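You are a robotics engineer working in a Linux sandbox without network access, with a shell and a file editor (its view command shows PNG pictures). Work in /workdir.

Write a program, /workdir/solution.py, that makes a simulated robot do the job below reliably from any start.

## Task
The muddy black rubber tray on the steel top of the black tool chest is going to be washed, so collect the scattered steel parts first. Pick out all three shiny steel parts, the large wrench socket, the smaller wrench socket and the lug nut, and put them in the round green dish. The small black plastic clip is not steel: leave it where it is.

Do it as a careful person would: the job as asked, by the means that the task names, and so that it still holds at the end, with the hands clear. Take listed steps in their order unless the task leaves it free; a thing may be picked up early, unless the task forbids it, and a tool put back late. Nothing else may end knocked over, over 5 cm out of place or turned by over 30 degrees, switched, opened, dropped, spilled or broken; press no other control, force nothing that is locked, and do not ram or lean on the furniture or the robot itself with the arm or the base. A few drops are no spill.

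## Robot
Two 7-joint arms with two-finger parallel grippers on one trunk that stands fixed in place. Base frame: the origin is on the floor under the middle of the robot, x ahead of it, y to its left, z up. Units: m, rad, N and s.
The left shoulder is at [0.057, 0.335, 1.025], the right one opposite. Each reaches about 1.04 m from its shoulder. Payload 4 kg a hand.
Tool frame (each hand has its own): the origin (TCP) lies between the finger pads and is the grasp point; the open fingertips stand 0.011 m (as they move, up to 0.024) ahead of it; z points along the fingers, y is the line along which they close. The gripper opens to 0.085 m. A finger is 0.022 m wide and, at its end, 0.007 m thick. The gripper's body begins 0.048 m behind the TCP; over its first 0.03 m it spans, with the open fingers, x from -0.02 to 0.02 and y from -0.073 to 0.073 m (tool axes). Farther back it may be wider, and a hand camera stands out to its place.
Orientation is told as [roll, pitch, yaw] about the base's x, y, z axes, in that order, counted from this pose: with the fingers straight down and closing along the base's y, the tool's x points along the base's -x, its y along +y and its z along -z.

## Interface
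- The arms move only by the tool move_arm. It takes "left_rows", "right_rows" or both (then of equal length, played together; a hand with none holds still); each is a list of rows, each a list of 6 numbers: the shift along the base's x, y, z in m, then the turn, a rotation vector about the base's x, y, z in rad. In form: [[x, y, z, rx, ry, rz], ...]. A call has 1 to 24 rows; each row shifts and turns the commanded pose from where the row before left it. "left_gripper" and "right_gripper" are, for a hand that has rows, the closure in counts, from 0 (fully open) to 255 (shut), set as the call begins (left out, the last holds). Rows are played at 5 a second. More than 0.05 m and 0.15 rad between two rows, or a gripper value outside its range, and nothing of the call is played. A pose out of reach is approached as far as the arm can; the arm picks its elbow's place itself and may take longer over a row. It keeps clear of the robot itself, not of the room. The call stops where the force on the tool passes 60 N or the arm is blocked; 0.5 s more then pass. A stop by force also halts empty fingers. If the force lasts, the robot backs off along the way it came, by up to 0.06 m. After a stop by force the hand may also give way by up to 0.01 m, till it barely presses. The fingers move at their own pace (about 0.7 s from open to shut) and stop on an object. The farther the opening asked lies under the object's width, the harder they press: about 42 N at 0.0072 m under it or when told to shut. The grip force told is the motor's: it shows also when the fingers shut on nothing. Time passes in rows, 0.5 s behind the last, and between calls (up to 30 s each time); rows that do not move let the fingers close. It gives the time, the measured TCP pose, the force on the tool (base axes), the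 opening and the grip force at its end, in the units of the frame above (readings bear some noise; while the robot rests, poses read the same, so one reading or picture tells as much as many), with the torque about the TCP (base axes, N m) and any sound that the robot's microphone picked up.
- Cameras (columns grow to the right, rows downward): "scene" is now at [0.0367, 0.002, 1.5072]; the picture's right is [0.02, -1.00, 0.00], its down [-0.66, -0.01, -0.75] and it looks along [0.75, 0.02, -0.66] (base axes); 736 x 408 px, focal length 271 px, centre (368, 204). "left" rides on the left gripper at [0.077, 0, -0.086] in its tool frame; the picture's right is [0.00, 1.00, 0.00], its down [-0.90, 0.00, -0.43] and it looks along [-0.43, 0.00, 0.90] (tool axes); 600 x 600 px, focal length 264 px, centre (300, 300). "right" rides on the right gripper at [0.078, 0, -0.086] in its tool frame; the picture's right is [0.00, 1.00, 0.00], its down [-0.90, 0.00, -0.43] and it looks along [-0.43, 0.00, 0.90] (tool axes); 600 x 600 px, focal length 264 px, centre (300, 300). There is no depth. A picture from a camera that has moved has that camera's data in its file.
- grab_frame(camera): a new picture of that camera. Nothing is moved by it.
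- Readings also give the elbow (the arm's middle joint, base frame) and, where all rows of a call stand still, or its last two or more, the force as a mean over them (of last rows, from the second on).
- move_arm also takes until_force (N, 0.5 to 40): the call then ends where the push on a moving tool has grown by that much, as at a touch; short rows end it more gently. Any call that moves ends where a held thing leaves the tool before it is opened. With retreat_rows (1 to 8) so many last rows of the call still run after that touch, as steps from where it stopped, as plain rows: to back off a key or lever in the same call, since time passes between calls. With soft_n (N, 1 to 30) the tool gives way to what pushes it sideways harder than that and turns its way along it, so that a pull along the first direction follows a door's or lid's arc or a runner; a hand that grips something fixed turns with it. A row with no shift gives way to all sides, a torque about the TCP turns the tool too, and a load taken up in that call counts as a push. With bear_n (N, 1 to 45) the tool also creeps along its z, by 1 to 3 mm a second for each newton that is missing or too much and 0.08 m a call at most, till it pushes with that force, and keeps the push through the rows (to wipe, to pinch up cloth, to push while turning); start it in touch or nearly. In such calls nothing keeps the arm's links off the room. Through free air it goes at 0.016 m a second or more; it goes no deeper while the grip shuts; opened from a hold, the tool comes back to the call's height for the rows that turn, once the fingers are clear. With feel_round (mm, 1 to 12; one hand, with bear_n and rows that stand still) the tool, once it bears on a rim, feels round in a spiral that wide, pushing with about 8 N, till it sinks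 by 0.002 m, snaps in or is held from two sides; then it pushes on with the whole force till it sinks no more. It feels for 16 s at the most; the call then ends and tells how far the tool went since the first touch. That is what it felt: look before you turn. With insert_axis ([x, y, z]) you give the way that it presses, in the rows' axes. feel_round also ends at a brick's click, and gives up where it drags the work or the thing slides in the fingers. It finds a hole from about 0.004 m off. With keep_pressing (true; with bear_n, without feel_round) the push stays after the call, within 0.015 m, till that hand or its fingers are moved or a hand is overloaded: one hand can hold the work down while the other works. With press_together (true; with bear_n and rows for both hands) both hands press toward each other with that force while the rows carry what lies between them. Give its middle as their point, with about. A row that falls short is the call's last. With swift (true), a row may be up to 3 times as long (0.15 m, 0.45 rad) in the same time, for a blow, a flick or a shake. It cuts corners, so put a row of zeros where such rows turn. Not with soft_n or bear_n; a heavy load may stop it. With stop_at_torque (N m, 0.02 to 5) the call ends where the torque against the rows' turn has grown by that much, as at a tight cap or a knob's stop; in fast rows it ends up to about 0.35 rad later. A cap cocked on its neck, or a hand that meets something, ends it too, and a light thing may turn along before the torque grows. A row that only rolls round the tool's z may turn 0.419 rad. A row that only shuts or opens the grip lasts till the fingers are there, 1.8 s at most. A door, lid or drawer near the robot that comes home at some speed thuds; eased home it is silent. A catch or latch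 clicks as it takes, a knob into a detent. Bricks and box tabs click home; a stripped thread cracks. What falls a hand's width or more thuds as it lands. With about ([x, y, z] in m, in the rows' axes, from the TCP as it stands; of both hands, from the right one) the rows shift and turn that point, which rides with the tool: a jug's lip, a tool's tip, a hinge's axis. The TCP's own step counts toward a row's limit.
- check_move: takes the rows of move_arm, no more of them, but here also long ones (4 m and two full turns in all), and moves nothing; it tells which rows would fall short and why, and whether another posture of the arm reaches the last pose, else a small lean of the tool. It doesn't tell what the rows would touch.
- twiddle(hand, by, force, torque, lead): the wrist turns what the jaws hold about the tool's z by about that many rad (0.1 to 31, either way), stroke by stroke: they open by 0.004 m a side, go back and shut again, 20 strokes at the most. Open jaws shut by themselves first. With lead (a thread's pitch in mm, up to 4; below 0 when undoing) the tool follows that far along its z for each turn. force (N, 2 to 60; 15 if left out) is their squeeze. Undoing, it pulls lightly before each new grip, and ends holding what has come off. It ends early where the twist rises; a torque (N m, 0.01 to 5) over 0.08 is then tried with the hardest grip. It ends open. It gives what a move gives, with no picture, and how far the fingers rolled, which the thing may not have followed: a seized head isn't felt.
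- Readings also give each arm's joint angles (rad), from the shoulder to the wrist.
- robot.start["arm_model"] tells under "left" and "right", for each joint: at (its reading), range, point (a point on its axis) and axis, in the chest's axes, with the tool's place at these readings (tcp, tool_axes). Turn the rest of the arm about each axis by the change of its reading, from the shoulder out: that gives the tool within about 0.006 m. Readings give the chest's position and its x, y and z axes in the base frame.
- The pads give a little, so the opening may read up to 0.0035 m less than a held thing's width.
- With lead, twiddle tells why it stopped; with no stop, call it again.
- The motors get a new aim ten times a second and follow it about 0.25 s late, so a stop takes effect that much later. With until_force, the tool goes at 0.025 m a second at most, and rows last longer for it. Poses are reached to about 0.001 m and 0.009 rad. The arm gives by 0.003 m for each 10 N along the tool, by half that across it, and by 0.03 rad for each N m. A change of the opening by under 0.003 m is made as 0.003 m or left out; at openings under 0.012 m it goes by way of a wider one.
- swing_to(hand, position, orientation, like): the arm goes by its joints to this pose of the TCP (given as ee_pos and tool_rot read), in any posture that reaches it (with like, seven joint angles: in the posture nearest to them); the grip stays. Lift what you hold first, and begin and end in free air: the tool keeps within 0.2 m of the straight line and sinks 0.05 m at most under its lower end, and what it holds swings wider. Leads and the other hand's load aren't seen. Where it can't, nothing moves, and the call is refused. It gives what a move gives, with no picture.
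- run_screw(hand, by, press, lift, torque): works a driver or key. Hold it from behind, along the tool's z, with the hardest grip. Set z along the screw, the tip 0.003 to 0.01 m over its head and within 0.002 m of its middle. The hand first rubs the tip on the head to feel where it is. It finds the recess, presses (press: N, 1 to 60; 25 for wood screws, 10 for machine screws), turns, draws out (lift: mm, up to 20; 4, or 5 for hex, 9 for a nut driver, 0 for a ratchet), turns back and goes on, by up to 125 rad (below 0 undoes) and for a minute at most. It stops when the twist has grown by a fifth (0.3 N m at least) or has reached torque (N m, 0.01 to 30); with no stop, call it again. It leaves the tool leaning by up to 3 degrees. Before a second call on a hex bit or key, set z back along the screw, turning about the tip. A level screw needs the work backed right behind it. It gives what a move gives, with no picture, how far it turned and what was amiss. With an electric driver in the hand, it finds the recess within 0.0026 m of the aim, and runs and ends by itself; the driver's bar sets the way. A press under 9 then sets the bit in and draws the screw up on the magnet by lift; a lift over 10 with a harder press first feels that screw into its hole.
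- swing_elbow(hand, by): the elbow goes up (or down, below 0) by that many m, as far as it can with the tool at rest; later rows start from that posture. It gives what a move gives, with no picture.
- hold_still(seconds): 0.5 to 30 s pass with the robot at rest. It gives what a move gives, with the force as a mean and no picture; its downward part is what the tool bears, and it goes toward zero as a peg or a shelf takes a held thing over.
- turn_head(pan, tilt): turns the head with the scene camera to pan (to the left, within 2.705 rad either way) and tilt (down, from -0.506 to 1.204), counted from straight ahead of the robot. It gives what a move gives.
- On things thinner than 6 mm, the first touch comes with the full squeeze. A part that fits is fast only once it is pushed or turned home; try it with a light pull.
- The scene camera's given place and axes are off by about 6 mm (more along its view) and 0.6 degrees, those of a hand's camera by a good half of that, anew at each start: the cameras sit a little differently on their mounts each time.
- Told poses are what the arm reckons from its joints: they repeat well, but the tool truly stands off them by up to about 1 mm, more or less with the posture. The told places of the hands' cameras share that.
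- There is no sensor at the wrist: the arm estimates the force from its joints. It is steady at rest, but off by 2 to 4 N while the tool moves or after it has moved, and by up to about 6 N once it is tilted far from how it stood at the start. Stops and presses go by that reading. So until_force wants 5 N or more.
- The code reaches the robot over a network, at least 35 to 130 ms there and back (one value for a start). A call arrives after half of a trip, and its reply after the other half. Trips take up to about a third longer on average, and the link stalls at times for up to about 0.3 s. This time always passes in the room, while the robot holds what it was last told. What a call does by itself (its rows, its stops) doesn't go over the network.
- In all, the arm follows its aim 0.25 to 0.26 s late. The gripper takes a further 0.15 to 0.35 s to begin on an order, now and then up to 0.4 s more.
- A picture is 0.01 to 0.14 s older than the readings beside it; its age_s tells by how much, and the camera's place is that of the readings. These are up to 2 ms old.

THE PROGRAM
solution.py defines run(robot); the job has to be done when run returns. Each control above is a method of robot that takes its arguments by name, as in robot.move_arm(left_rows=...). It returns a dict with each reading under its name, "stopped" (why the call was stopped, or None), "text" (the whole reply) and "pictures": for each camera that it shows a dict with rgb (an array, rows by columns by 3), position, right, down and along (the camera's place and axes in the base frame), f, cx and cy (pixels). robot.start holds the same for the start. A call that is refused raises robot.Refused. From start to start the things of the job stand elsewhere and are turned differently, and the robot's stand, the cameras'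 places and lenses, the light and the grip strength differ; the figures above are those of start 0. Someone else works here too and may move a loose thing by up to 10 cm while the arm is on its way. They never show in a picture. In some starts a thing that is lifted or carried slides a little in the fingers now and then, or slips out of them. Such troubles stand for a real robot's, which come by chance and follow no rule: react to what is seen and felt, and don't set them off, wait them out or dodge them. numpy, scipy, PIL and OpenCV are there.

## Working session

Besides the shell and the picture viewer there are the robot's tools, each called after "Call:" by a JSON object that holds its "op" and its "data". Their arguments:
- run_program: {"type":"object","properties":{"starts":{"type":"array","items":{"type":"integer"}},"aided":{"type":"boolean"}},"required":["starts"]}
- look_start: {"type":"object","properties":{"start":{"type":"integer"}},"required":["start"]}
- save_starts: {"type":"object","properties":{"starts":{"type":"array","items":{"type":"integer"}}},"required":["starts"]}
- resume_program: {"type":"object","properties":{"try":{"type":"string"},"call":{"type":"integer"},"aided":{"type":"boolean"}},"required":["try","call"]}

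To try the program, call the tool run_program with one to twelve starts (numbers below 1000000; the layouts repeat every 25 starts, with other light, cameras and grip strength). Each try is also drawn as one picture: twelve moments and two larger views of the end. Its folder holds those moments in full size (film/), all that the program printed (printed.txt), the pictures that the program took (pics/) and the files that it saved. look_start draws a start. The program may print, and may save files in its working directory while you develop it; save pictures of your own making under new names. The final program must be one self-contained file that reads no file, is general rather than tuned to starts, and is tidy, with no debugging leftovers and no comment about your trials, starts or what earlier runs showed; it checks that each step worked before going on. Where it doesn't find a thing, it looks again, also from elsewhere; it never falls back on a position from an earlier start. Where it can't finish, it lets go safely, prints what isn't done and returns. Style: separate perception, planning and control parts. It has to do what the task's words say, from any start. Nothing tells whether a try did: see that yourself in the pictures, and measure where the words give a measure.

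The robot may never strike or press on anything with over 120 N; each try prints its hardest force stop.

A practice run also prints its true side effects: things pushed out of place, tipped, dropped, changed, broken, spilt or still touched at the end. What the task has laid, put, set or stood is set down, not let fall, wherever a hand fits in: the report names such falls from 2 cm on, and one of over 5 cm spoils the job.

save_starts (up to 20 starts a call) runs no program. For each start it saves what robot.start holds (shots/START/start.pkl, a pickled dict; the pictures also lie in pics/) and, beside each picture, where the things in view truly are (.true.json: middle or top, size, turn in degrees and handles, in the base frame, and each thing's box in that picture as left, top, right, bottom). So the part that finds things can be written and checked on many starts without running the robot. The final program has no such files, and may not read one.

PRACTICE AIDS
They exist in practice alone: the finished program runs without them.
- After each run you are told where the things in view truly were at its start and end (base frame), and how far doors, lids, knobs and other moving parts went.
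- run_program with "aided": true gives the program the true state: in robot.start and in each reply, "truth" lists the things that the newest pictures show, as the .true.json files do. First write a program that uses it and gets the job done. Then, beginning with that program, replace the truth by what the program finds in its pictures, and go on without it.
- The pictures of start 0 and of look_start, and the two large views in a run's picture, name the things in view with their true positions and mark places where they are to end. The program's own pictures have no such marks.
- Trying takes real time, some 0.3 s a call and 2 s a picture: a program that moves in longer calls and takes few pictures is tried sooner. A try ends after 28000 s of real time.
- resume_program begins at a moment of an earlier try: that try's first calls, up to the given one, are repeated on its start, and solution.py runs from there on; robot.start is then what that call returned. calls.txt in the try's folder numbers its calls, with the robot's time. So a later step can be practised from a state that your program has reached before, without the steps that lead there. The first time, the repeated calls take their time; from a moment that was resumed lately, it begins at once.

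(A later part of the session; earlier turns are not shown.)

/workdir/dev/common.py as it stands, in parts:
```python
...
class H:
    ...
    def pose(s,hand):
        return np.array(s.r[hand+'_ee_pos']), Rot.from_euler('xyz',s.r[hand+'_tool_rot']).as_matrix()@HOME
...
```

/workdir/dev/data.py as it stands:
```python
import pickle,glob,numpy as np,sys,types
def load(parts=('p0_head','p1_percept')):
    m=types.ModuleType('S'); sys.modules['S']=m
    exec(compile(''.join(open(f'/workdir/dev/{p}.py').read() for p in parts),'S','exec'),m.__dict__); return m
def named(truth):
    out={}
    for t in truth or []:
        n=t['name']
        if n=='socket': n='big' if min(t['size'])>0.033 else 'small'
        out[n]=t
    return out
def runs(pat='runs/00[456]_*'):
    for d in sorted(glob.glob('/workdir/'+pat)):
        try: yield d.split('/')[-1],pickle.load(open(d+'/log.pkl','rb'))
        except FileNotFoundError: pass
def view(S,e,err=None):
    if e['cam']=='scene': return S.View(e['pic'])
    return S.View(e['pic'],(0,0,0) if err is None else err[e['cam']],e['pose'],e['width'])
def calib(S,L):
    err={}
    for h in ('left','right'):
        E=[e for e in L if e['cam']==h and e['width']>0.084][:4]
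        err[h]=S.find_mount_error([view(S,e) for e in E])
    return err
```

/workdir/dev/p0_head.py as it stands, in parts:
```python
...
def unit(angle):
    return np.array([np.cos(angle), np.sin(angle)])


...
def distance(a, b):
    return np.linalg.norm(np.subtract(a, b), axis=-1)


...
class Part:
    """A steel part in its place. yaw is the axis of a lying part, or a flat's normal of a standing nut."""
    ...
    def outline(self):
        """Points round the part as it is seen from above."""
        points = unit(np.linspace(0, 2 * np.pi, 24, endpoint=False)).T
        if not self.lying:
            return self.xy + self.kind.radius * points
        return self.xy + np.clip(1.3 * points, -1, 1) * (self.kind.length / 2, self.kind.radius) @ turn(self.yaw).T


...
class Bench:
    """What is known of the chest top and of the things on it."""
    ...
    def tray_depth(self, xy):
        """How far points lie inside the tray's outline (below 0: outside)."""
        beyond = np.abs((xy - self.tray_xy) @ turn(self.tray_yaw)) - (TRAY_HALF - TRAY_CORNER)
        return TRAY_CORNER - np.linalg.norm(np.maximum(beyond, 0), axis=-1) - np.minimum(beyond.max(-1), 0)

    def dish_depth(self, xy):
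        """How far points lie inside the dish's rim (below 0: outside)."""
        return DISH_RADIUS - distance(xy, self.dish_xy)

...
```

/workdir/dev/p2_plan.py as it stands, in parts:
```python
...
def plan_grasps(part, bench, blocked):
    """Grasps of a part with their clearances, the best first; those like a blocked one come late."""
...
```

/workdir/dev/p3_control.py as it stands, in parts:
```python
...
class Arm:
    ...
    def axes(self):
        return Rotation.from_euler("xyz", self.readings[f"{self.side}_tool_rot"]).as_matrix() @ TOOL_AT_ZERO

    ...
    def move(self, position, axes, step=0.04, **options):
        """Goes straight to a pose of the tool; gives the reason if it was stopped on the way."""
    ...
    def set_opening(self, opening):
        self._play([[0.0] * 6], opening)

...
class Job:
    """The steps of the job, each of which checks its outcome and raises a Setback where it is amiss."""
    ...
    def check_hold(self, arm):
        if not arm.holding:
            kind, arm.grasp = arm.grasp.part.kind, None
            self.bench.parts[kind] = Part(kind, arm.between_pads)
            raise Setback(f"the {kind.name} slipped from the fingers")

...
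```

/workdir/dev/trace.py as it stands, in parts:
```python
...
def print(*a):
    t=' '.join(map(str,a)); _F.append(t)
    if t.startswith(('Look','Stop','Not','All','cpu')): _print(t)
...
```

```bash
cd /workdir; for s in 27 29 28; do echo == $s; grep -B4 -A9 "Looking again" runs/009_start$s/trace.txt | cut -c1-150; done; grep -h "lower\|^pick" runs/009*/trace.txt | awk '{print $1,$2,$(NF-4),$(NF-2)}' | sort | uniq -c | sort -k2 | awk '{printf "%s %s %s %s; ", $2,$3,$4,$5}'
```

```text
== 27
pick None | right [0.6578 0.1084 1.0594] w 0.0364 t 129.9
   measure_sag (large socket[0.6643 0.1133] yaw 0 s 1.81, 0.0020)
   plan_release P[ 0.7   -0.342] z 1.058 h 19 l 35
      ! move_arm 135.7 stopped in row 5 (right hand): the held thing left the tool; the commanded pose is now the
Looking again: the large socket slipped from the fingers.
      TRUTH 26 socket0.037 ([0.668, 0.075, 1.043], 0, -97.0)
   seek_part large socket[0.6662 0.0741] yaw 0 s 2.04
   seek_part large socket[0.6662 0.0741] yaw 0 s 2.13
   find_clip None
locate large socket[0.6662 0.0741] yaw 0 s 2.13
choose_grasp G right P[0.666 0.074] z 1.060 h 34 l 35 w 0.0365 o 0.065 af 0.0377
pick None | right [0.6612 0.0699 1.0605] w 0.036 t 156.7
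   measure_sag (large socket[0.6676 0.073 ] yaw 0 s 1.64, 0.0020)
   plan_release P[ 0.7   -0.342] z 1.060 h 19 l 35
== 29
pick None | right [ 0.5261 -0.0421  1.0551] w 0.0273 t 54.4
   measure_sag (smaller socket[ 0.5318 -0.0371] yaw 0 s 1.56, 0.0000)
   plan_release P[ 0.812 -0.381] z 1.052 h -4 l 35
      ! move_arm 58.6 stopped in row 6 (right hand): the held thing left the tool; the commanded pose is now the
Looking again: the smaller socket slipped from the fingers.
      TRUTH 12 socket0.027 ([0.585, -0.092, 1.041], 0, -131.0)
   seek_part smaller socket[ 0.5858 -0.0911] yaw 0 s 2.01
   seek_part smaller socket[ 0.5858 -0.0901] yaw 0 s 1.90
   find_clip None
locate smaller socket[ 0.5858 -0.0901] yaw 0 s 1.90
choose_grasp G right P[ 0.586 -0.09 ] z 1.055 h 85 l 35 w 0.0265 o 0.055 af 0.0354
pick None | right [ 0.5842 -0.0968  1.056 ] w 0.0269 t 81.4
   measure_sag (smaller socket[ 0.5838 -0.09  ] yaw 0 s 1.54, 0.0000)
   plan_release P[ 0.812 -0.381] z 1.053 h -4 l 35
== 28
   find_clip None
locate large socket[0.617  0.3049] yaw 0 s 2.10
choose_grasp G right P[0.617 0.305] z 1.060 h 49 l 40 w 0.0365 o 0.065 af 0.0373
      TRUTH 24 socket0.037 ([0.534, 0.331, 1.043], 0, -83.0)
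Looking again: the large socket is not under the hand.
   seek_part large socket[0.535  0.3329] yaw 0 s 2.07
   seek_part large socket[0.535  0.3329] yaw 0 s 2.12
   find_clip None
locate large socket[0.535  0.3329] yaw 0 s 2.12
choose_grasp G right P[0.535 0.333] z 1.060 h 55 l 35 w 0.0365 o 0.065 af 0.0377
pick None | right [0.5318 0.3272 1.06  ] w 0.0355 t 154.4
   measure_sag (large socket[0.5357 0.3329] yaw 0 s 1.49, 0.0020)
   plan_release P[ 0.544 -0.395] z 1.059 h 13 l 35
   measure_sag (large socket[ 0.5418 -0.3954] yaw 0 s 1.61, 0.0020)
lower True 1.0481] 0.0191; lower True 1.0483] 0.0192; lower True 1.0486] 0.0189; lower True 1.0495] 0.0196; lower True 1.0498] 0.0192; lower True 1.0506] 0.0192; lower True 1.0518] 0.0193; lower True 1.0523] 0.0266; lower True 1.0527] 0.0268; lower True 1.0533] 0.0273; lower True 1.0538] 0.0356; lower True 1.0542] 0.0273; lower True 1.0543] 0.0264; lower True 1.0544] 0.0356; lower True 1.0547] 0.0269; lower True 1.0551] 0.0264; lower True 1.0562] 0.0261; lower True 1.0562] 0.0359; lower True 1.0564] 0.0356; lower True 1.0571] 0.0355; lower True 1.0604] 0.0351; lower True 1.0645] 0.0352; lower True ] 0.0192; lower True ] 0.0359; pick None 1.0508] 0.0191; pick None 1.0516] 0.0187; pick None 1.0516] 0.0189; pick None 1.0521] 0.0204; pick None 1.0524] 0.0193; pick None 1.0524] 0.0195; pick None 1.0527] 0.0192; pick None 1.0531] 0.0192; pick None 1.0551] 0.0273; pick None 1.0552] 0.0266; pick None 1.0557] 0.0273; pick None 1.0564] 0.0273; pick None 1.0569] 0.0273; pick None 1.0571] 0.0356; pick None 1.0573] 0.0268; pick None 1.0574] 0.0361; pick None 1.0575] 0.0272; pick None 1.0581] 0.0264; pick None 1.0581] 0.0355; pick None 1.0589] 0.0359; pick None 1.0594] 0.0364; pick None 1.0596] 0.0356; pick None 1.0605] 0.036; pick None ] 0.0269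; pick None ] 0.0355; pick None ] 0.0359; 
```

View /workdir/runs/009_start33/film.png

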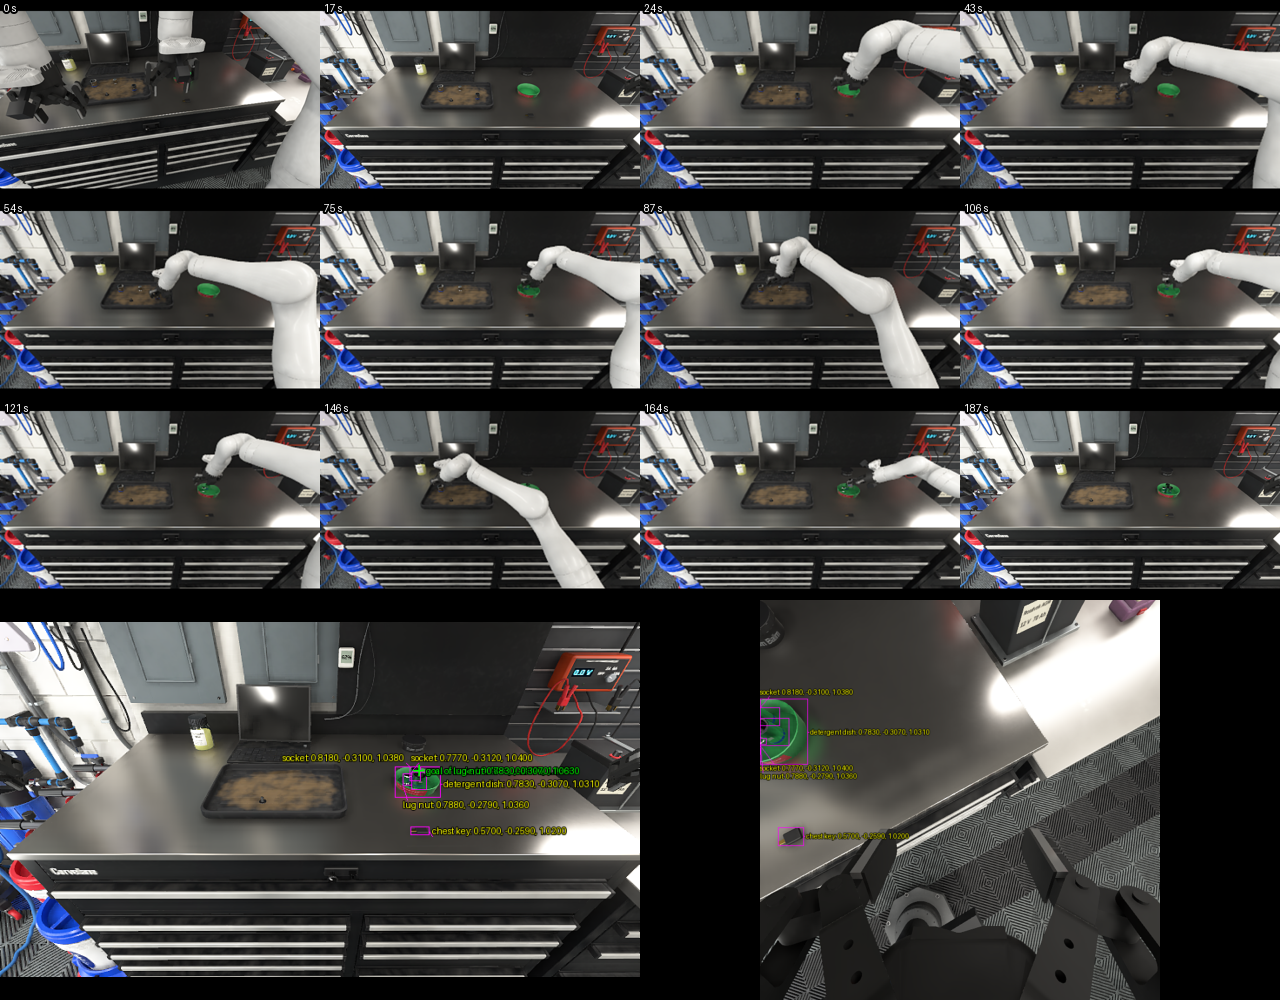

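```bash
cd /workdir/dev; cat > drops.py <<'EOF'


# ---- practice harness: drop each part once on the way ----
_carry=Job.carry
_dropped=set()
def _drop_carry(self,arm,pose):
    kind=arm.grasp.part.kind
    if not hasattr(self,'_rng'): self._rng=np.random.default_rng(int(self.robot.start['pictures']['scene']['rgb'].sum())%100000)
    rng=self._rng
    if kind not in _dropped and distance(pose.xy,arm.between_pads)>0.1:
        _dropped.add(kind)
        f=rng.choice([rng.uniform(0.1,0.9),rng.uniform(0.3,0.8),rng.uniform(0.85,1.0)]); tilt=rng.choice([0,0.35,0.6,0.6])
        p=arm.position+f*(pose.tcp-arm.position); p[2]=pose.z+0.02*tilt
        R=Rotation.from_rotvec(f*Rotation.from_matrix(pose.axes@arm.axes.T).as_rotvec()).as_matrix()@arm.axes
        R=Rotation.from_rotvec(tilt*np.r_[unit(np.arctan2(R[1,2],R[0,2])+rng.choice([0,np.pi,-np.pi/2,-0.8,-2.3])),0]).as_matrix()@R
        arm.move(p,R,0.02)
        print('DROP',kind.name,round(f,2),tilt,np.round(arm.position,3))
        arm.set_opening(0.06); arm.set_opening(0.0)
        self.check_hold(arm)
    _carry(self,arm,pose)
Job.carry=_drop_carry
EOF
cat > build.sh <<'EOF'
cd /workdir/dev
cat p0_head.py p1_percept.py p2_plan.py p3_control.py > ../solution.py
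[ -n "$1" ] && cat trace.py >> ../solution.py
[ "$1" = d ] && cat drops.py >> ../solution.py
cd ..; python -c "import solution" && wc -l solution.py
EOF
sh build.sh d
```

```text
1308 solution.py
```

Call:
{"op": "run_program", "data": {"starts": [50,51,52,53,54,58], "aided": true}}

```text
start 50: the program ran to its end; ended at 303 s after 233 calls; force stops 0; side effects: none; picture: runs/010_start50/film.png
truly, at the start (base frame, m): socket middle [0.685, 0.24, 1.043], turned -90.0 degrees; detergent dish middle [0.795, -0.273, 1.031], turned 137.0 degrees; socket middle [0.605, 0.01, 1.041], turned -90.0 degrees; lug nut middle [0.695, 0.12, 1.039], turned -90.0 degrees; chest lock knob middle [0.479, -0.035, 0.947], turned to 0.0 degrees (shut 0.0, open 90.0); chest key middle [0.57, -0.259, 1.02], turned -90.0 degrees; trim clip middle [0.585, 0.16, 1.032], turned -90.0 degrees; molded floor liner middle [0.645, 0.12, 1.03], turned -90.0 degrees
truly, at the end (base frame, m): socket middle [0.778, -0.283, 1.038], turned -66.0 degrees; detergent dish middle [0.795, -0.273, 1.031], turned 137.0 degrees; socket middle [0.833, -0.278, 1.038], turned -151.0 degrees; lug nut middle [0.803, -0.244, 1.03], turned -63.0 degrees; chest key middle [0.57, -0.259, 1.02], turned -90.0 degrees
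truly, parts that move: chest lock knob turns from 0 (shut) to 90 (open) degrees: 0 at the start, 0 to 0 on the way, 0 at the end; wide top chest drawer slides from 0 (shut) to 464 (open) mm: 0 at the start, 0 to 0 on the way, 0 at the end; tablet power key slides from 0 (shut) to 3 (open) mm: -0 at the start, -0 to -0 on the way, -0 at the end; tablet screen turns from 0 (shut) to 115 (open) degrees: 110.1 at the start, 110.1 to 110.1 on the way, 110.1 at the end; first right chest drawer slides from 0 (shut) to 464 (open) mm: 0 at the start, 0 to 0 on the way, 0 at the end; first left chest drawer slides from 0 (shut) to 464 (open) mm: 0 at the start, 0 to 0 on the way, 0 at the end
Looking again: the smaller socket is not under the hand.
Looking again: the smaller socket slipped from the fingers.
Looking again: the lug nut slipped from the fingers.
Looking again: the large socket slipped from the fingers.
All three steel parts are in the dish.
cpu 36 pictures 60

start 51: the program ran to its end; ended at 516 s after 361 calls; force stops 0; side effects: none; picture: runs/010_start51/film.png
truly, at the start (base frame, m): socket middle [0.713, 0.29, 1.043], turned -90.0 degrees; detergent dish middle [0.812, -0.278, 1.031], turned -138.0 degrees; socket middle [0.633, 0.06, 1.041], turned -90.0 degrees; lug nut middle [0.723, 0.17, 1.039], turned -90.0 degrees; chest key middle [0.52, -0.208, 1.02], turned -90.0 degrees; chest lock knob middle [0.429, 0.015, 0.947], turned to 0.0 degrees (shut 0.0, open 90.0); trim clip middle [0.613, 0.21, 1.032], turned -90.0 degrees
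truly, at the end (base frame, m): socket middle [0.823, -0.246, 1.038], turned -64.0 degrees; detergent dish middle [0.812, -0.277, 1.031], turned -138.0 degrees; socket middle [0.844, -0.298, 1.033], turned -77.0 degrees; lug nut middle [0.804, -0.286, 1.03], turned 165.0 degrees; chest key middle [0.52, -0.208, 1.02], turned -90.0 degrees; trim clip middle [0.613, 0.21, 1.032], turned -90.0 degrees
truly, parts that move: chest lock knob turns from 0 (shut) to 90 (open) degrees: 0 at the start, 0 to 0 on the way, 0 at the end; wide top chest drawer slides from 0 (shut) to 464 (open) mm: 0 at the start, 0 to 0 on the way, 0 at the end; tablet power key slides from 0 (shut) to 3 (open) mm: -0 at the start, -0 to -0 on the way, -0 at the end; tablet screen turns from 0 (shut) to 115 (open) degrees: 110.1 at the start, 110.1 to 110.1 on the way, 110.1 at the end; first left chest drawer slides from 0 (shut) to 464 (open) mm: 0 at the start, 0 to 0 on the way, 0 at the end; first right chest drawer slides from 0 (shut) to 464 (open) mm: 0 at the start, 0 to 0 on the way, 0 at the end
Looking again: the smaller socket slipped from the fingers.
Looking again: the smaller socket slipped from the fingers.
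Looking again: the lug nut slipped from the fingers.
Looking again: the lug nut slipped from the fingers.
Looking again: the large socket slipped from the fingers.
Looking again: the large socket slipped from the fingers.
Looking again: the large socket slipped from the fingers.
All three steel parts are in the dish.
cpu 81 pictures 87

start 52: the program ran to its end; ended at 284 s after 210 calls; force stops 0; side effects: socket was let fall 5 cm into its place; picture: runs/010_start52/film.png
truly, at the start (base frame, m): socket middle [0.665, 0.114, 1.043], turned -90.0 degrees; detergent dish middle [0.719, -0.34, 1.031], turned 2.0 degrees; socket middle [0.585, -0.116, 1.041], turned -90.0 degrees; lug nut middle [0.675, -0.006, 1.039], turned -90.0 degrees; chest key middle [0.52, -0.309, 1.02], turned -90.0 degrees; chest lock knob middle [0.429, -0.085, 0.947], turned to 0.0 degrees (shut 0.0, open 90.0); trim clip middle [0.565, 0.034, 1.032], turned -90.0 degrees; molded floor liner middle [0.625, -0.006, 1.03], turned -90.0 degrees
truly, at the end (base frame, m): socket middle [0.692, -0.32, 1.04], turned -66.0 degrees; detergent dish middle [0.719, -0.341, 1.031], turned 2.0 degrees; socket middle [0.705, -0.365, 1.034], turned -62.0 degrees; lug nut middle [0.742, -0.319, 1.03], turned -88.0 degrees; chest key middle [0.52, -0.309, 1.02], turned -90.0 degrees; foam cannon head middle [0.6, 0.779, 0.966], turned -90.0 degrees
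truly, parts that move: chest lock knob turns from 0 (shut) to 90 (open) degrees: 0 at the start, 0 to 0 on the way, 0 at the end; wide top chest drawer slides from 0 (shut) to 464 (open) mm: 0 at the start, 0 to 0 on the way, 0 at the end; tablet power key slides from 0 (shut) to 3 (open) mm: -0 at the start, -0 to -0 on the way, -0 at the end; tablet screen turns from 0 (shut) to 115 (open) degrees: 110.1 at the start, 110.1 to 110.1 on the way, 110.1 at the end; first right chest drawer slides from 0 (shut) to 464 (open) mm: 0 at the start, 0 to 0 on the way, 0 at the end; first left chest drawer slides from 0 (shut) to 464 (open) mm: 0 at the start, 0 to 0 on the way, 0 at the end
Looking again: the smaller socket slipped from the fingers.
Looking again: the lug nut slipped from the fingers.
Looking again: the large socket slipped from the fingers.
Looking again: the large socket slipped from the fingers.
All three steel parts are in the dish.
cpu 40 pictures 53

start 53: the program ran to its end; ended at 327 s after 238 calls; force stops 0; side effects: none; picture: runs/010_start53/film.png
truly, at the start (base frame, m): socket middle [0.615, 0.303, 1.043], turned -90.0 degrees; detergent dish middle [0.563, -0.395, 1.031], turned 156.0 degrees; socket middle [0.535, 0.073, 1.041], turned -90.0 degrees; lug nut middle [0.625, 0.183, 1.039], turned -90.0 degrees; chest key middle [0.47, -0.259, 1.02], turned -90.0 degrees; chest lock knob middle [0.379, -0.035, 0.947], turned to 0.0 degrees (shut 0.0, open 90.0); molded floor liner middle [0.575, 0.183, 1.03], turned -90.0 degrees; trim clip middle [0.515, 0.223, 1.032], turned -90.0 degrees; foam cannon head middle [0.55, 0.829, 0.966], turned -90.0 degrees
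truly, at the end (base frame, m): socket middle [0.534, -0.394, 1.038], turned -97.0 degrees; detergent dish middle [0.563, -0.395, 1.031], turned 156.0 degrees; socket middle [0.595, -0.411, 1.034], turned 84.0 degrees; lug nut middle [0.575, -0.366, 1.03], turned -75.0 degrees; chest key middle [0.47, -0.259, 1.02], turned -90.0 degrees; trim clip middle [0.515, 0.223, 1.032], turned -90.0 degrees; foam cannon head middle [0.55, 0.829, 0.966], turned -90.0 degrees
truly, parts that move: chest lock knob turns from 0 (shut) to 90 (open) degrees: 0 at the start, 0 to 0 on the way, 0 at the end; wide top chest drawer slides from 0 (shut) to 464 (open) mm: 0 at the start, 0 to 0 on the way, 0 at the end; tablet power key slides from 0 (shut) to 3 (open) mm: -0 at the start, -0 to -0 on the way, -0 at the end; tablet screen turns from 0 (shut) to 115 (open) degrees: 110.1 at the start, 110.1 to 110.1 on the way, 110.1 at the end; first left chest drawer slides from 0 (shut) to 464 (open) mm: 0 at the start, 0 to 0 on the way, 0 at the end; first right chest drawer slides from 0 (shut) to 464 (open) mm: 0 at the start, 0 to 0 on the way, 0 at the end
Looking again: the smaller socket slipped from the fingers.
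Looking again: the lug nut is not under the hand.
Looking again: the lug nut slipped from the fingers.
Looking again: the large socket slipped from the fingers.
All three steel parts are in the dish.
cpu 48 pictures 61

start 54: the program ran to its end; ended at 398 s after 292 calls; force stops 0; side effects: none; picture: runs/010_start54/film.png
truly, at the start (base frame, m): socket middle [0.612, 0.19, 1.043], turned -90.0 degrees; detergent dish middle [0.777, -0.375, 1.031], turned 140.0 degrees; socket middle [0.532, -0.04, 1.041], turned -90.0 degrees; lug nut middle [0.622, 0.07, 1.039], turned -90.0 degrees; trim clip middle [0.512, 0.11, 1.032], turned -90.0 degrees; molded floor liner middle [0.572, 0.07, 1.03], turned -90.0 degrees; chest key middle [0.52, -0.309, 1.02], turned -90.0 degrees; chest lock knob middle [0.429, -0.085, 0.947], turned to 0.0 degrees (shut 0.0, open 90.0)
truly, at the end (base frame, m): socket middle [0.76, -0.368, 1.038], turned -92.0 degrees; detergent dish middle [0.777, -0.369, 1.031], turned 139.0 degrees; socket middle [0.811, -0.387, 1.038], turned -107.0 degrees; lug nut middle [0.795, -0.343, 1.03], turned 85.0 degrees; chest key middle [0.52, -0.309, 1.02], turned -90.0 degrees; foam cannon head middle [0.6, 0.779, 0.966], turned -90.0 degrees
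truly, parts that move: chest lock knob turns from 0 (shut) to 90 (open) degrees: 0 at the start, 0 to 0 on the way, 0 at the end; tablet power key slides from 0 (shut) to 3 (open) mm: -0 at the start, -0 to -0 on the way, -0 at the end; wide top chest drawer slides from 0 (shut) to 464 (open) mm: 0 at the start, 0 to 0 on the way, 0 at the end; tablet screen turns from 0 (shut) to 115 (open) degrees: 110.1 at the start, 110.1 to 110.1 on the way, 110.1 at the end; first right chest drawer slides from 0 (shut) to 464 (open) mm: 0 at the start, 0 to 0 on the way, 0 at the end; first left chest drawer slides from 0 (shut) to 464 (open) mm: 0 at the start, 0 to 0 on the way, 0 at the end
Looking again: the smaller socket slipped from the fingers.
Looking again: the lug nut slipped from the fingers.
Looking again: the lug nut slipped from the fingers.
Looking again: the lug nut slipped from the fingers.
Looking again: the large socket slipped from the fingers.
Looking again: the large socket slipped from the fingers.
All three steel parts are in the dish.
cpu 78 pictures 71

start 58: the program ran to its end; ended at 286 s after 217 calls; force stops 0; side effects: lug was dropped, not set down; lug nut was let fall 7 cm into its place; picture: runs/010_start58/film.png
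truly, at the start (base frame, m): socket middle [0.786, 0.24, 1.043], turned -90.0 degrees; detergent dish middle [0.783, -0.307, 1.031], turned -123.0 degrees; socket middle [0.706, 0.01, 1.041], turned -90.0 degrees; lug nut middle [0.796, 0.12, 1.039], turned -90.0 degrees; chest key middle [0.57, -0.259, 1.02], turned -90.0 degrees; chest lock knob middle [0.479, -0.035, 0.947], turned to 0.0 degrees (shut 0.0, open 90.0)
truly, at the end (base frame, m): socket middle [0.793, -0.285, 1.038], turned -106.0 degrees; detergent dish middle [0.783, -0.307, 1.031], turned -123.0 degrees; socket middle [0.82, -0.318, 1.038], turned -134.0 degrees; lug nut middle [0.753, -0.301, 1.03], turned 104.0 degrees; chest key middle [0.57, -0.259, 1.02], turned -90.0 degrees
truly, parts that move: chest lock knob turns from 0 (shut) to 90 (open) degrees: 0 at the start, 0 to 0 on the way, 0 at the end; wide top chest drawer slides from 0 (shut) to 464 (open) mm: 0 at the start, 0 to 0 on the way, 0 at the end; tablet power key slides from 0 (shut) to 3 (open) mm: -0 at the start, -0 to -0 on the way, -0 at the end; tablet screen turns from 0 (shut) to 115 (open) degrees: 110.1 at the start, 110.1 to 110.1 on the way, 110.1 at the end; first right chest drawer slides from 0 (shut) to 464 (open) mm: 0 at the start, 0 to 0 on the way, 0 at the end; first left chest drawer slides from 0 (shut) to 464 (open) mm: 0 at the start, 0 to 0 on the way, 0 at the end
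Looking again: the smaller socket slipped from the fingers.
Looking again: the lug nut is not under the hand.
Looking again: the lug nut slipped from the fingers.
Looking again: the large socket slipped from the fingers.
All three steel parts are in the dish.
cpu 37 pictures 56
```

```bash
cd /workdir; f(){ grep -v "find_clip\|confirm_part\|find_dish \[\|spot_\|measure_top\|find_tray\|TRUTH [0-9] " runs/$1/trace.txt | sed 's/stopped in row//; s/(right hand): //; s/the commanded pose.*//; s/the force on the tool changed.*/force/' | cut -c1-130; }; f 010_start51 | sed -n 1,200p
```

```text
locate smaller socket[0.6353 0.0616] yaw 0 s 2.16
choose_grasp G right P[0.635 0.062] z 1.057 h 35 l 35 w 0.0265 o 0.055 af 0.0354
pick None | right [0.6299 0.056  1.0567] w 0.0269 t 54.3
   measure_sag (smaller socket[0.6365 0.0599] yaw 0 s 1.50, 0.0000)
   plan_release P[ 0.847 -0.285] z 1.054 h 4 l 35
DROP smaller socket 0.12 0.6 [0.654 0.016 1.11 ]
Looking again: the smaller socket slipped from the fingers.
      TRUTH 12 socket0.027 ([0.652, 0.002, 1.037], 90, -71.0)
   seek_part smaller socket[0.6552 0.0042] LYING yaw 200 s 1.85
   seek_part smaller socket[0.6552 0.0032] LYING yaw 200 s 2.00
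locate smaller socket[0.6552 0.0032] LYING yaw 200 s 2.00
choose_grasp G left P[0.654 0.008] z 1.050 h -79 l 35 w 0.037 o 0.067 af 0.0286
pick None | left [0.6524 0.0144 1.0504] w 0.0367 t 98.0
   plan_release P[0.696 0.113] z 1.050 h -19 l 35
   plan_release P[0.696 0.113] z 1.050 h -19 l 35
      ! move_arm 107.5  6 (left hand): force
lower True | left [0.6902 0.1149 1.0498] w 0.0367 t 107.5
      TRUTH 20 socket0.027 ([0.706, 0.11, 1.037], 90, -19.0)
locate smaller socket[0.709  0.1119] LYING yaw 250 s 1.61
choose_grasp G right P[0.709 0.112] z 1.051 h 65 l 35 w 0.0265 o 0.057 af 0.0294
pick None | right [0.7064 0.106  1.051 ] w 0.026 t 131.5
   plan_release P[ 0.847 -0.282] z 1.048 h 4 l 35
      ! move_arm 136.0  7 the held thing left the tool; 
Looking again: the smaller socket slipped from the fingers.
      TRUTH 24 socket0.027 ([0.741, 0.035, 1.037], 90, -37.0)
   seek_part smaller socket[0.7458 0.0385] LYING yaw 230 s 1.57
   seek_part smaller socket[0.7448 0.0375] LYING yaw 230 s 1.52
locate smaller socket[0.7448 0.0375] LYING yaw 230 s 1.52
choose_grasp G right P[0.745 0.038] z 1.051 h 49 l 35 w 0.0265 o 0.056 af 0.0294
pick None | right [0.7395 0.0323 1.0514] w 0.0264 t 166.2
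   plan_release P[ 0.846 -0.287] z 1.048 h 3 l 35
   plan_release P[ 0.844 -0.288] z 1.048 h 3 l 35
      ! move_arm 179.1  6 force
lower True | right [ 0.8378 -0.288   1.0492] w 0.0264 t 179.1
      TRUTH 32 socket0.027 ([0.842, -0.288, 1.033], 90, -87.0)
locate smaller socket[ 0.8451 -0.287 ] LYING yaw 180 s 2.13
locate lug nut[0.7243 0.1706] yaw 30 s 1.86
choose_grasp G right P[0.724 0.171] z 1.052 h 37 l 40 w 0.019 o 0.05 af 0.0302
pick None | right [0.7197 0.1657 1.0519] w 0.0192 t 201.5
   measure_sag (lug nut[0.7259 0.1698] yaw 38 s 1.44, 0.0020)
   plan_release P[ 0.817 -0.246] z 1.051 h 27 l 40
DROP lug nut 0.71 0.6 [ 0.783 -0.131  1.109]
Looking again: the lug nut slipped from the fingers.
      TRUTH 38 lug nut0.019 ([0.871, -0.184, 1.026], 90, -169.0)
   seek_part lug nut[ 0.8753 -0.1829] LYING yaw 100 s 1.48
   seek_part lug nut[ 0.8723 -0.1829] LYING yaw 100 s 1.76
locate lug nut[ 0.8723 -0.1829] LYING yaw 100 s 1.76
choose_grasp G right P[ 0.872 -0.183] z 1.043 h 11 l 40 w 0.032 o 0.06 af 0.0286
pick None | right [ 0.8649 -0.1842  1.0433] w 0.032 t 254.3
      ! move_arm 255.6  3 the held thing left the tool; 
Looking again: the lug nut slipped from the fingers.
      TRUTH 44 lug nut0.019 ([0.872, -0.174, 1.026], 90, -169.0)
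   seek_part lug nut[ 0.8744 -0.1726] LYING yaw 100 s 1.77
   seek_part lug nut[ 0.8744 -0.1736] LYING yaw 100 s 1.85
locate lug nut[ 0.8744 -0.1736] LYING yaw 100 s 1.85
choose_grasp G right P[ 0.874 -0.174] z 1.043 h 11 l 40 w 0.032 o 0.04 af 0.0286
pick None | right [ 0.8665 -0.176   1.0424] w 0.032 t 296.8
   plan_release P[ 0.812 -0.276] z 1.046 h -16 l 40
   plan_release P[ 0.811 -0.277] z 1.046 h -16 l 40
      ! move_arm 307.4  6 force
lower True | right [ 0.8041 -0.274   1.0488] w 0.032 t 307.4
      TRUTH 52 lug nut0.019 ([0.809, -0.276, 1.03], 90, 164.0)
locate lug nut[ 0.8101 -0.275 ] LYING yaw 70 s 1.99
locate large socket[0.7113 0.2896] yaw 0 s 2.18
choose_grasp G right P[0.711 0.29 ] z 1.057 h 44 l 50 w 0.0365 o 0.065 af 0.0358
pick None | right [0.709  0.2859 1.0573] w 0.0352 t 343.7
      ! move_arm 345.1  3 the held thing left the tool; 
Looking again: the large socket slipped from the fingers.
      TRUTH 57 socket0.037 ([0.716, 0.29, 1.043], 0, -93.0)
   seek_part large socket[0.7147 0.2904] yaw 0 s 1.92
   seek_part large socket[0.7147 0.2904] yaw 0 s 2.13
locate large socket[0.7147 0.2904] yaw 0 s 2.13
choose_grasp G right P[0.715 0.29 ] z 1.057 h 44 l 50 w 0.0365 o 0.065 af 0.0358
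pick None | right [0.7119 0.2848 1.0573] w 0.0352 t 383.1
      ! move_arm 384.7  3 the held thing left the tool; 
Looking again: the large socket slipped from the fingers.
      ! move_arm 385.3  1 the held thing left the tool; 
      TRUTH 63 socket0.037 ([0.72, 0.292, 1.043], 0, -90.0)
   seek_part large socket[0.7174 0.2912] yaw 0 s 1.94
   seek_part large socket[0.7174 0.2922] yaw 0 s 2.12
locate large socket[0.7174 0.2922] yaw 0 s 2.12
choose_grasp G right P[0.717 0.292] z 1.057 h 44 l 50 w 0.0365 o 0.065 af 0.0358
pick None | right [0.7147 0.2874 1.0573] w 0.0355 t 423.6
   measure_sag (large socket[0.7221 0.2934] yaw 0 s 1.92, 0.0000)
   plan_release P[ 0.781 -0.295] z 1.054 h 23 l 50
      ! move_arm 430.1  10 the held thing left the tool; 
DROP large socket 0.96 0.0 [0.731 0.112 1.1  ]
Looking again: the large socket slipped from the fingers.
      TRUTH 70 socket0.037 ([0.772, 0.173, 1.041], 90, -82.0)
   seek_part large socket[0.7803 0.1735] LYING yaw 0 s 1.74
   seek_part large socket[0.7773 0.1735] LYING yaw 10 s 1.49
locate large socket[0.7773 0.1735] LYING yaw 10 s 1.49
choose_grasp G right P[0.772 0.173] z 1.047 h 5 l 55 w 0.0365 o 0.067 af 0.0259
pick None | right [0.7625 0.1727 1.0471] w 0.0352 t 460.6
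   plan_release P[ 0.805 -0.31 ] z 1.044 h -38 l 55
   find_dish None
   plan_release P[ 0.804 -0.31 ] z 1.044 h -38 l 55
      ! move_arm 479.7  9 force
lower False | right [ 0.7964 -0.3038  1.0581] w 0.0352 t 480.8
   plan_release P[ 0.828 -0.25 ] z 1.044 h 26 l 55
   find_dish None
   plan_release P[ 0.827 -0.249] z 1.044 h 26 l 55
      ! move_arm 497.6  10 force
lower True | right [ 0.8182 -0.2535  1.045 ] w 0.0352 t 497.6
      TRUTH 83 socket0.037 ([0.823, -0.246, 1.038], 90, -64.0)
      TRUTH 83 socket0.027 ([0.844, -0.298, 1.033], 90, -77.0)
      TRUTH 83 lug nut0.019 ([0.804, -0.286, 1.03], 90, 165.0)
locate large socket[ 0.8285 -0.2448] LYING yaw 30 s 1.63
All three steel parts are in the dish.
cpu 81 pictures 87
```

```bash
cd /workdir; cat > dev/tr.sh <<'EOF'
grep -v "find_clip\|confirm_part\|find_dish \[\|spot_\|measure_top\|find_tray\|TRUTH [0-9] " /workdir/runs/$1/trace.txt | sed 's/stopped in row//; s/(right hand): //; s/the commanded pose.*//; s/the force on the tool changed.*/force/' | cut -c1-130
EOF
sh dev/tr.sh 010_start52 | grep -A8 "DROP\|slipped" | grep -v "plan_release\|measure_sag" | head -60; echo; sh dev/tr.sh 010_start58 | grep -A8 "DROP lug"; echo;  sh dev/tr.sh 010_start54 | grep -v "seek_part\|plan_release" | sed -n '12,200p'
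```

```text
DROP smaller socket 0.94 0.0 [ 0.734 -0.335  1.1  ]
Looking again: the smaller socket slipped from the fingers.
      TRUTH 12 socket0.027 ([0.705, -0.365, 1.034], 90, -62.0)
   seek_part smaller socket[ 0.7037 -0.3629] LYING yaw 210 s 1.98
   seek_part smaller socket[ 0.7047 -0.3629] LYING yaw 210 s 2.02
locate smaller socket[ 0.7047 -0.3629] LYING yaw 210 s 2.02
choose_grasp None
locate lug nut[ 0.6745 -0.0054] yaw 30 s 1.92
choose_grasp G right P[ 0.675 -0.005] z 1.053 h 28 l 35 w 0.019 o 0.05 af 0.0307
pick None | right [ 0.6687 -0.0087  1.0527] w 0.0187 t 103.4
--
DROP lug nut 0.51 0.6 [ 0.703 -0.166  1.106]
Looking again: the lug nut slipped from the fingers.
      TRUTH 21 lug nut0.019 ([0.698, -0.161, 1.033], 90, -63.0)
   seek_part lug nut[ 0.6986 -0.1586] LYING yaw 210 s 1.91
   seek_part lug nut[ 0.6986 -0.1596] LYING yaw 200 s 1.83
locate lug nut[ 0.6986 -0.1596] LYING yaw 200 s 1.83
choose_grasp G right P[ 0.699 -0.16 ] z 1.052 h 20 l 35 w 0.019 o 0.03 af 0.0297
pick None | right [ 0.6917 -0.1619  1.0526] w 0.0221 t 149.2
--
DROP large socket 0.85 0.6 [ 0.684 -0.251  1.116]
Looking again: the large socket slipped from the fingers.
      TRUTH 35 socket0.037 ([0.649, -0.266, 1.036], 0, -72.0)
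   seek_part large socket[ 0.648  -0.2649] yaw 0 s 1.05
   seek_part large socket[ 0.648  -0.2649] yaw 0 s 1.12
locate large socket[ 0.648  -0.2649] yaw 0 s 1.12
choose_grasp G right P[ 0.648 -0.265] z 1.053 h -43 l 35 w 0.0365 o 0.065 af 0.0377
pick None | right [ 0.644  -0.26    1.0532] w 0.0364 t 223.7
      ! move_arm 225.0  3 the held thing left the tool; 
Looking again: the large socket slipped from the fingers.
   seek_part large socket[ 0.6486 -0.2637] yaw 0 s 1.54
   seek_part large socket[ 0.6486 -0.2637] yaw 0 s 1.13
locate large socket[ 0.6486 -0.2637] yaw 0 s 1.13
choose_grasp G right P[ 0.649 -0.264] z 1.053 h -43 l 35 w 0.0365 o 0.065 af 0.0377
pick None | right [ 0.6449 -0.26    1.0533] w 0.0364 t 253.0

DROP lug nut 0.95 0.6 [ 0.792 -0.261  1.105]
Looking again: the lug nut slipped from the fingers.
      TRUTH 35 lug nut0.019 ([0.754, -0.301, 1.03], 90, 104.0)
   seek_part lug nut[ 0.7577 -0.3012] LYING yaw 200 s 1.61
   seek_part lug nut[ 0.7577 -0.3012] LYING yaw 190 s 2.13
locate lug nut[ 0.7577 -0.3012] LYING yaw 190 s 2.13
choose_grasp None
locate large socket[0.7861 0.2373] yaw 0 s 2.10
choose_grasp G right P[0.786 0.237] z 1.056 h 38 l 55 w 0.0365 o 0.065 af 0.0349

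   measure_sag (smaller socket[ 0.7693 -0.3311] yaw 0 s 1.72, 0.0020)
   measure_sag (smaller socket[ 0.8121 -0.3884] yaw 0 s 1.77, 0.0020)
   find_dish None
   measure_sag (smaller socket[ 0.7321 -0.3829] yaw 0 s 1.55, 0.0000)
lower True | right [ 0.8048 -0.3882  1.0724] w 0.0264 t 106.8
      TRUTH 21 socket0.027 ([0.811, -0.388, 1.038], 0, -108.0)
locate smaller socket[ 0.8118 -0.3878] yaw 0 s 1.81
locate lug nut[0.6214 0.0696] yaw 30 s 1.84
choose_grasp G right P[0.621 0.07 ] z 1.051 h 36 l 35 w 0.019 o 0.05 af 0.0307
pick None | right [0.6169 0.066  1.051 ] w 0.0192 t 129.8
   measure_sag (lug nut[0.6222 0.0703] yaw 30 s 1.51, 0.0040)
DROP lug nut 0.78 0.6 [ 0.75  -0.255  1.109]
Looking again: the lug nut slipped from the fingers.
      TRUTH 27 lug nut0.019 ([0.687, -0.228, 1.026], 90, -133.0)
locate lug nut[ 0.683  -0.2316] LYING yaw 310 s 1.71
choose_grasp G right P[ 0.683 -0.232] z 1.043 h -51 l 35 w 0.019 o 0.05 af 0.0297
pick None | right [ 0.6785 -0.2257  1.0421] w 0.0221 t 184.0
Looking again: the lug nut slipped from the fingers.
      ! move_arm 185.6  1 the held thing left the tool; 
      TRUTH 33 lug nut0.019 ([0.708, -0.251, 1.026], 90, -150.0)
locate lug nut[ 0.7029 -0.2533] LYING yaw 300 s 1.74
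choose_grasp G right P[ 0.703 -0.253] z 1.043 h -58 l 35 w 0.019 o 0.051 af 0.0297
pick None | right [ 0.6996 -0.2479  1.0427] w 0.0221 t 227.7
      ! move_arm 229.1  3 the held thing left the tool; 
Looking again: the lug nut slipped from the fingers.
      TRUTH 39 lug nut0.019 ([0.73, -0.25, 1.026], 90, 61.0)
locate lug nut[ 0.7308 -0.2492] LYING yaw 330 s 1.65
choose_grasp G right P[ 0.731 -0.249] z 1.043 h -28 l 35 w 0.019 o 0.051 af 0.0297
pick None | right [ 0.7249 -0.2458  1.0422] w 0.0221 t 270.7
      ! move_arm 282.3  6 force
lower True | right [ 0.7886 -0.3466  1.0462] w 0.0221 t 282.3
      TRUTH 47 lug nut0.019 ([0.795, -0.345, 1.03], 90, 90.0)
locate lug nut[ 0.7962 -0.345 ] LYING yaw 0 s 1.57
locate large socket[0.6124 0.1906] yaw 0 s 2.01
choose_grasp G right P[0.612 0.191] z 1.058 h 44 l 35 w 0.0365 o 0.065 af 0.0377
pick None | right [0.6067 0.1865 1.0575] w 0.0355 t 304.7
Looking again: the large socket slipped from the fingers.
      ! move_arm 306.4  1 the held thing left the tool; 
locate large socket[0.6115 0.1914] yaw 0 s 2.07
choose_grasp G right P[0.612 0.191] z 1.058 h 44 l 35 w 0.0365 o 0.065 af 0.0377
pick None | right [0.6066 0.1867 1.0581] w 0.0355 t 330.4
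   measure_sag (large socket[0.611  0.1927] yaw 0 s 1.52, 0.0020)
DROP large socket 0.87 0.6 [ 0.734 -0.299  1.116]
Looking again: the large socket slipped from the fingers.
      TRUTH 59 socket0.037 ([0.707, -0.271, 1.034], 90, -149.0)
locate large socket[ 0.7067 -0.2713] LYING yaw 120 s 2.08
choose_grasp G right P[ 0.707 -0.271] z 1.042 h -59 l 35 w 0.0365 o 0.065 af 0.0287
pick None | right [ 0.7033 -0.265   1.0417] w 0.0352 t 369.3
      ! move_arm 381.8  6 force
lower True | right [ 0.7525 -0.3684  1.0455] w 0.0352 t 381.8
      TRUTH 67 socket0.037 ([0.76, -0.368, 1.038], 90, -92.0)
locate large socket[ 0.7622 -0.368 ] LYING yaw 180 s 1.79
All three steel parts are in the dish.
cpu 78 pictures 71
```

```bash
cd /workdir; grep -n " 34[2-6]\.[0-9] s" runs/010_start51/calls.txt; cat > solution.py <<'EOF'
import numpy as np
def run(robot):
    r=robot.start
    def show(r):
        t=[x for x in r.get('truth') or [] if x['name']=='socket' and min(x['size'])>0.033]
        print(r['time'],r['right_ee_pos'][2],r['right_gripper_width'],r['right_grip_force'],r['right_contact_force'],t and t[0]['centre'],(r['stopped'] or '')[:60])
    show(r); show(robot.hold_still(seconds=1))
    for k in range(12):
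        show(robot.move_arm(right_rows=[[0,0,0.003,0,0,0]]*2))
EOF
```

```text
237:237 343.7 s move_arm
238:238 345.1 s move_arm
239:239 345.8 s move_arm
```

Call:
{"op": "resume_program", "data": {"try": "010_start51", "call": 237, "aided": true}}

```text
start 51: the program ran to its end; ended at 358 s after 13 calls; force stops 0; side effects: none; picture: runs/011_start51/film.png
truly, at the start (base frame, m): socket middle [0.713, 0.29, 1.043], turned -90.0 degrees; detergent dish middle [0.812, -0.278, 1.031], turned -138.0 degrees; socket middle [0.633, 0.06, 1.041], turned -90.0 degrees; lug nut middle [0.723, 0.17, 1.039], turned -90.0 degrees; chest key middle [0.52, -0.208, 1.02], turned -90.0 degrees; chest lock knob middle [0.429, 0.015, 0.947], turned to 0.0 degrees (shut 0.0, open 90.0); trim clip middle [0.613, 0.21, 1.032], turned -90.0 degrees
truly, at the end (base frame, m): socket middle [0.717, 0.29, 1.043], turned -92.0 degrees; detergent dish middle [0.812, -0.278, 1.031], turned -138.0 degrees; socket middle [0.842, -0.288, 1.034], turned -87.0 degrees; lug nut middle [0.809, -0.276, 1.03], turned 164.0 degrees; trim clip middle [0.613, 0.21, 1.032], turned -90.0 degrees; molded floor liner middle [0.673, 0.17, 1.03], turned -90.0 degrees; tablet with keyboard middle [0.95, 0.227, 1.02], turned -93.0 degrees; tablet power key middle [0.966, 0.101, 1.028], slid to -0.0 (shut 0.0, open 0.003); tablet screen middle [1.043, 0.222, 1.126], turned to 110.1 degrees (shut 0.0, open 115.0); lid middle [1.0, 0.495, 1.128], turned -90.0 degrees; wax jar middle [1.0, 0.495, 1.076], turned -90.0 degrees; wide top chest drawer middle [0.652, 0.013, 0.816], slid to 0.0 (shut 0.0, open 0.464); chest lock knob middle [0.429, 0.015, 0.947], turned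 to 0.0 degrees (shut 0.0, open 90.0)
truly, parts that move: chest lock knob turns from 0 (shut) to 90 (open) degrees: 0 at the start, 0 to 0 on the way, 0 at the end; wide top chest drawer slides from 0 (shut) to 464 (open) mm: 0 at the start, 0 to 0 on the way, 0 at the end; tablet power key slides from 0 (shut) to 3 (open) mm: -0 at the start, -0 to -0 on the way, -0 at the end; tablet screen turns from 0 (shut) to 115 (open) degrees: 110.1 at the start, 110.1 to 110.1 on the way, 110.1 at the end; first left chest drawer slides from 0 (shut) to 464 (open) mm: 0 at the start, 0 to 0 on the way, 0 at the end; first right chest drawer slides from 0 (shut) to 464 (open) mm: 0 at the start, 0 to 0 on the way, 0 at the end
343.7 1.0572 0.0352 21.0 [0.6, -2.5, 0.3] [0.714, 0.289, 1.043] 
345.2 1.0571 0.0352 20.9 [0.4, -2.5, 0.4] [0.714, 0.289, 1.043] 
346.4 1.0624 0.0352 20.9 [1.0, -3.3, -0.7] [0.714, 0.289, 1.048] 
347.4 1.0693 0.0352 20.9 [0.7, -2.7, -0.5] [0.714, 0.289, 1.055] 
348.3 1.0754 0.0352 20.9 [0.1, -3.4, 0.2] [0.713, 0.289, 1.061] 
349.3 1.0824 0.0355 0.6 [0.0, -4.2, 0.6] [0.718, 0.293, 1.044] 
350.2 1.0863 0.0352 20.9 [-0.6, -4.2, -0.2] [0.716, 0.292, 1.046] 
351.2 1.094 0.0352 21.2 [0.3, -3.9, -0.8] [0.716, 0.292, 1.054] 
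352.3 1.0998 0.0352 20.9 [1.1, -4.1, -1.0] [0.717, 0.291, 1.059] 
353.2 1.1057 0.0352 20.7 [0.5, -3.6, -1.4] [0.716, 0.292, 1.065] 
354.2 1.1112 0.0352 20.6 [0.8, -4.2, -1.5] [0.716, 0.292, 1.071] 
355.5 1.1174 0.0 17.0 [1.4, -5.3, 0.3] [0.717, 0.29, 1.043] stopped in row 2 (right hand): the held thing left the tool;
356.6 1.1227 0.0 16.3 [1.0, -4.5, 0.2] [0.717, 0.29, 1.043] 
357.6 1.1292 0.0 16.9 [1.0, -3.7, -1.1] [0.717, 0.29, 1.043]
```

```bash
cd /workdir/dev; cat > walls.py <<'EOF'
from data import *
from multiprocessing import Pool
import collections,time
S=load(('p0_head','p1_percept','p2_plan'))
K=[S.SMALL_SOCKET,S.LUG_NUT,S.LARGE_SOCKET]
def job(seed):
    rng=np.random.default_rng(seed)
    b=S.Bench(tray_xy=np.array([rng.uniform(.57,.75),rng.uniform(0,.18)]),tray_yaw=np.pi/2,dish_xy=np.array([rng.uniform(.6,.8),-.33]))
    kind=K[seed%3]; lying=bool(seed//3%2); where=('in','in','out','dishout')[seed//6%4]
    while True:
        xy=(b.dish_xy if where=='dishout' else b.tray_xy)+rng.uniform(-.26,.26,2)
        yaw=rng.choice([0,np.pi/2])+rng.normal(0,.1) if rng.random()<.5 else rng.uniform(0,np.pi)
        p=S.Part(kind,xy,lying,yaw); o=p.outline()
        gap={'in':b.tray_depth(o).min()-0.011,'out':-b.tray_depth(o).max(),'dishout':-b.dish_depth(o).max()+0.003}[where]
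        if where=='out' and xy[1]>b.tray_xy[1]-0.15: continue
        if where!='dishout' and b.dish_depth(o).max()>0 or where=='dishout' and b.tray_depth(o).max()>0: continue
        if 0<gap<0.003: break
    t=time.time(); G=S.plan_grasps(p,b,[]); t=time.time()-t
    ok=[r for r,g in G if r>=-0.002]
    return kind.name,lying,where,(ok[0] if ok else None),max([r for r,g in G],default=-1),np.round(xy-b.tray_xy,3),np.round(xy,2),round(np.degrees(yaw)),t
if __name__=='__main__':
    with Pool(2) as p: R=p.map(job,range(240))
    C=collections.defaultdict(list)
    for r in R: C[r[2],r[1],r[0]].append(r)
    for k in sorted(C): print(k,len(C[k]),'none',sum(r[3] is None for r in C[k]),'chosen room<1mm',sum(r[3] is not None and r[3]<0.001 for r in C[k]))
    for r in R:
        if r[3] is None: print(r[0],r[1],r[2],round(r[4],4),*r[5:8])
    print(np.mean([r[-1] for r in R]))
EOF
time OMP_NUM_THREADS=1 python walls.py
```

```text
('dishout', False, 'large socket') 10 none 0 chosen room<1mm 0
('dishout', False, 'lug nut') 10 none 0 chosen room<1mm 2
('dishout', False, 'smaller socket') 10 none 0 chosen room<1mm 0
('dishout', True, 'large socket') 10 none 1 chosen room<1mm 2
('dishout', True, 'lug nut') 10 none 3 chosen room<1mm 6
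('dishout', True, 'smaller socket') 10 none 0 chosen room<1mm 7
('in', False, 'large socket') 20 none 0 chosen room<1mm 0
('in', False, 'lug nut') 20 none 0 chosen room<1mm 0
('in', False, 'smaller socket') 20 none 0 chosen room<1mm 0
('in', True, 'large socket') 20 none 0 chosen room<1mm 0
('in', True, 'lug nut') 20 none 4 chosen room<1mm 3
('in', True, 'smaller socket') 20 none 1 chosen room<1mm 5
('out', False, 'large socket') 10 none 0 chosen room<1mm 0
('out', False, 'lug nut') 10 none 0 chosen room<1mm 0
('out', False, 'smaller socket') 10 none 0 chosen room<1mm 0
('out', True, 'large socket') 10 none 1 chosen room<1mm 1
('out', True, 'lug nut') 10 none 3 chosen room<1mm 3
('out', True, 'smaller socket') 10 none 3 chosen room<1mm 0
lug nut True out -0.0025 [ 0.117 -0.215] [ 0.82 -0.09] 123
large socket True out -0.0046 [ 0.121 -0.221] [ 0.86 -0.08] 94
lug nut True out -0.0047 [ 0.044 -0.219] [ 0.78 -0.12] 104
large socket True dishout -0.0027 [ 0.12  -0.506] [ 0.74 -0.41] -9
lug nut True in -0.0032 [-0.106 -0.159] [ 0.64 -0.01] 90
lug nut True in -0.0041 [0.106 0.161] [0.85 0.17] 85
smaller socket True out -0.0047 [ 0.096 -0.219] [ 0.76 -0.17] 15
lug nut True in -0.003 [-0.104 -0.16 ] [ 0.58 -0.06] 101
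smaller socket True out -0.0021 [ 0.119 -0.219] [ 0.83 -0.12] 91
lug nut True out -0.0042 [ 0.08  -0.218] [ 0.75 -0.11] 116
lug nut True dishout -0.002 [-0.005 -0.293] [ 0.69 -0.26] -4
lug nut True dishout -0.0027 [ 0.17  -0.272] [ 0.84 -0.26] 8
lug nut True dishout -0.0022 [ 0.092 -0.366] [ 0.68 -0.29] 93
smaller socket True in -0.0021 [0.078 0.169] [0.77 0.22] 84
lug nut True in -0.0042 [0.081 0.174] [0.77 0.3 ] 12
smaller socket True out -0.0045 [ 0.05  -0.219] [ 0.72 -0.06] 19
0.11496598323186238
real	0m16.354s
user	0m30.701s
sys	0m0.197s
```

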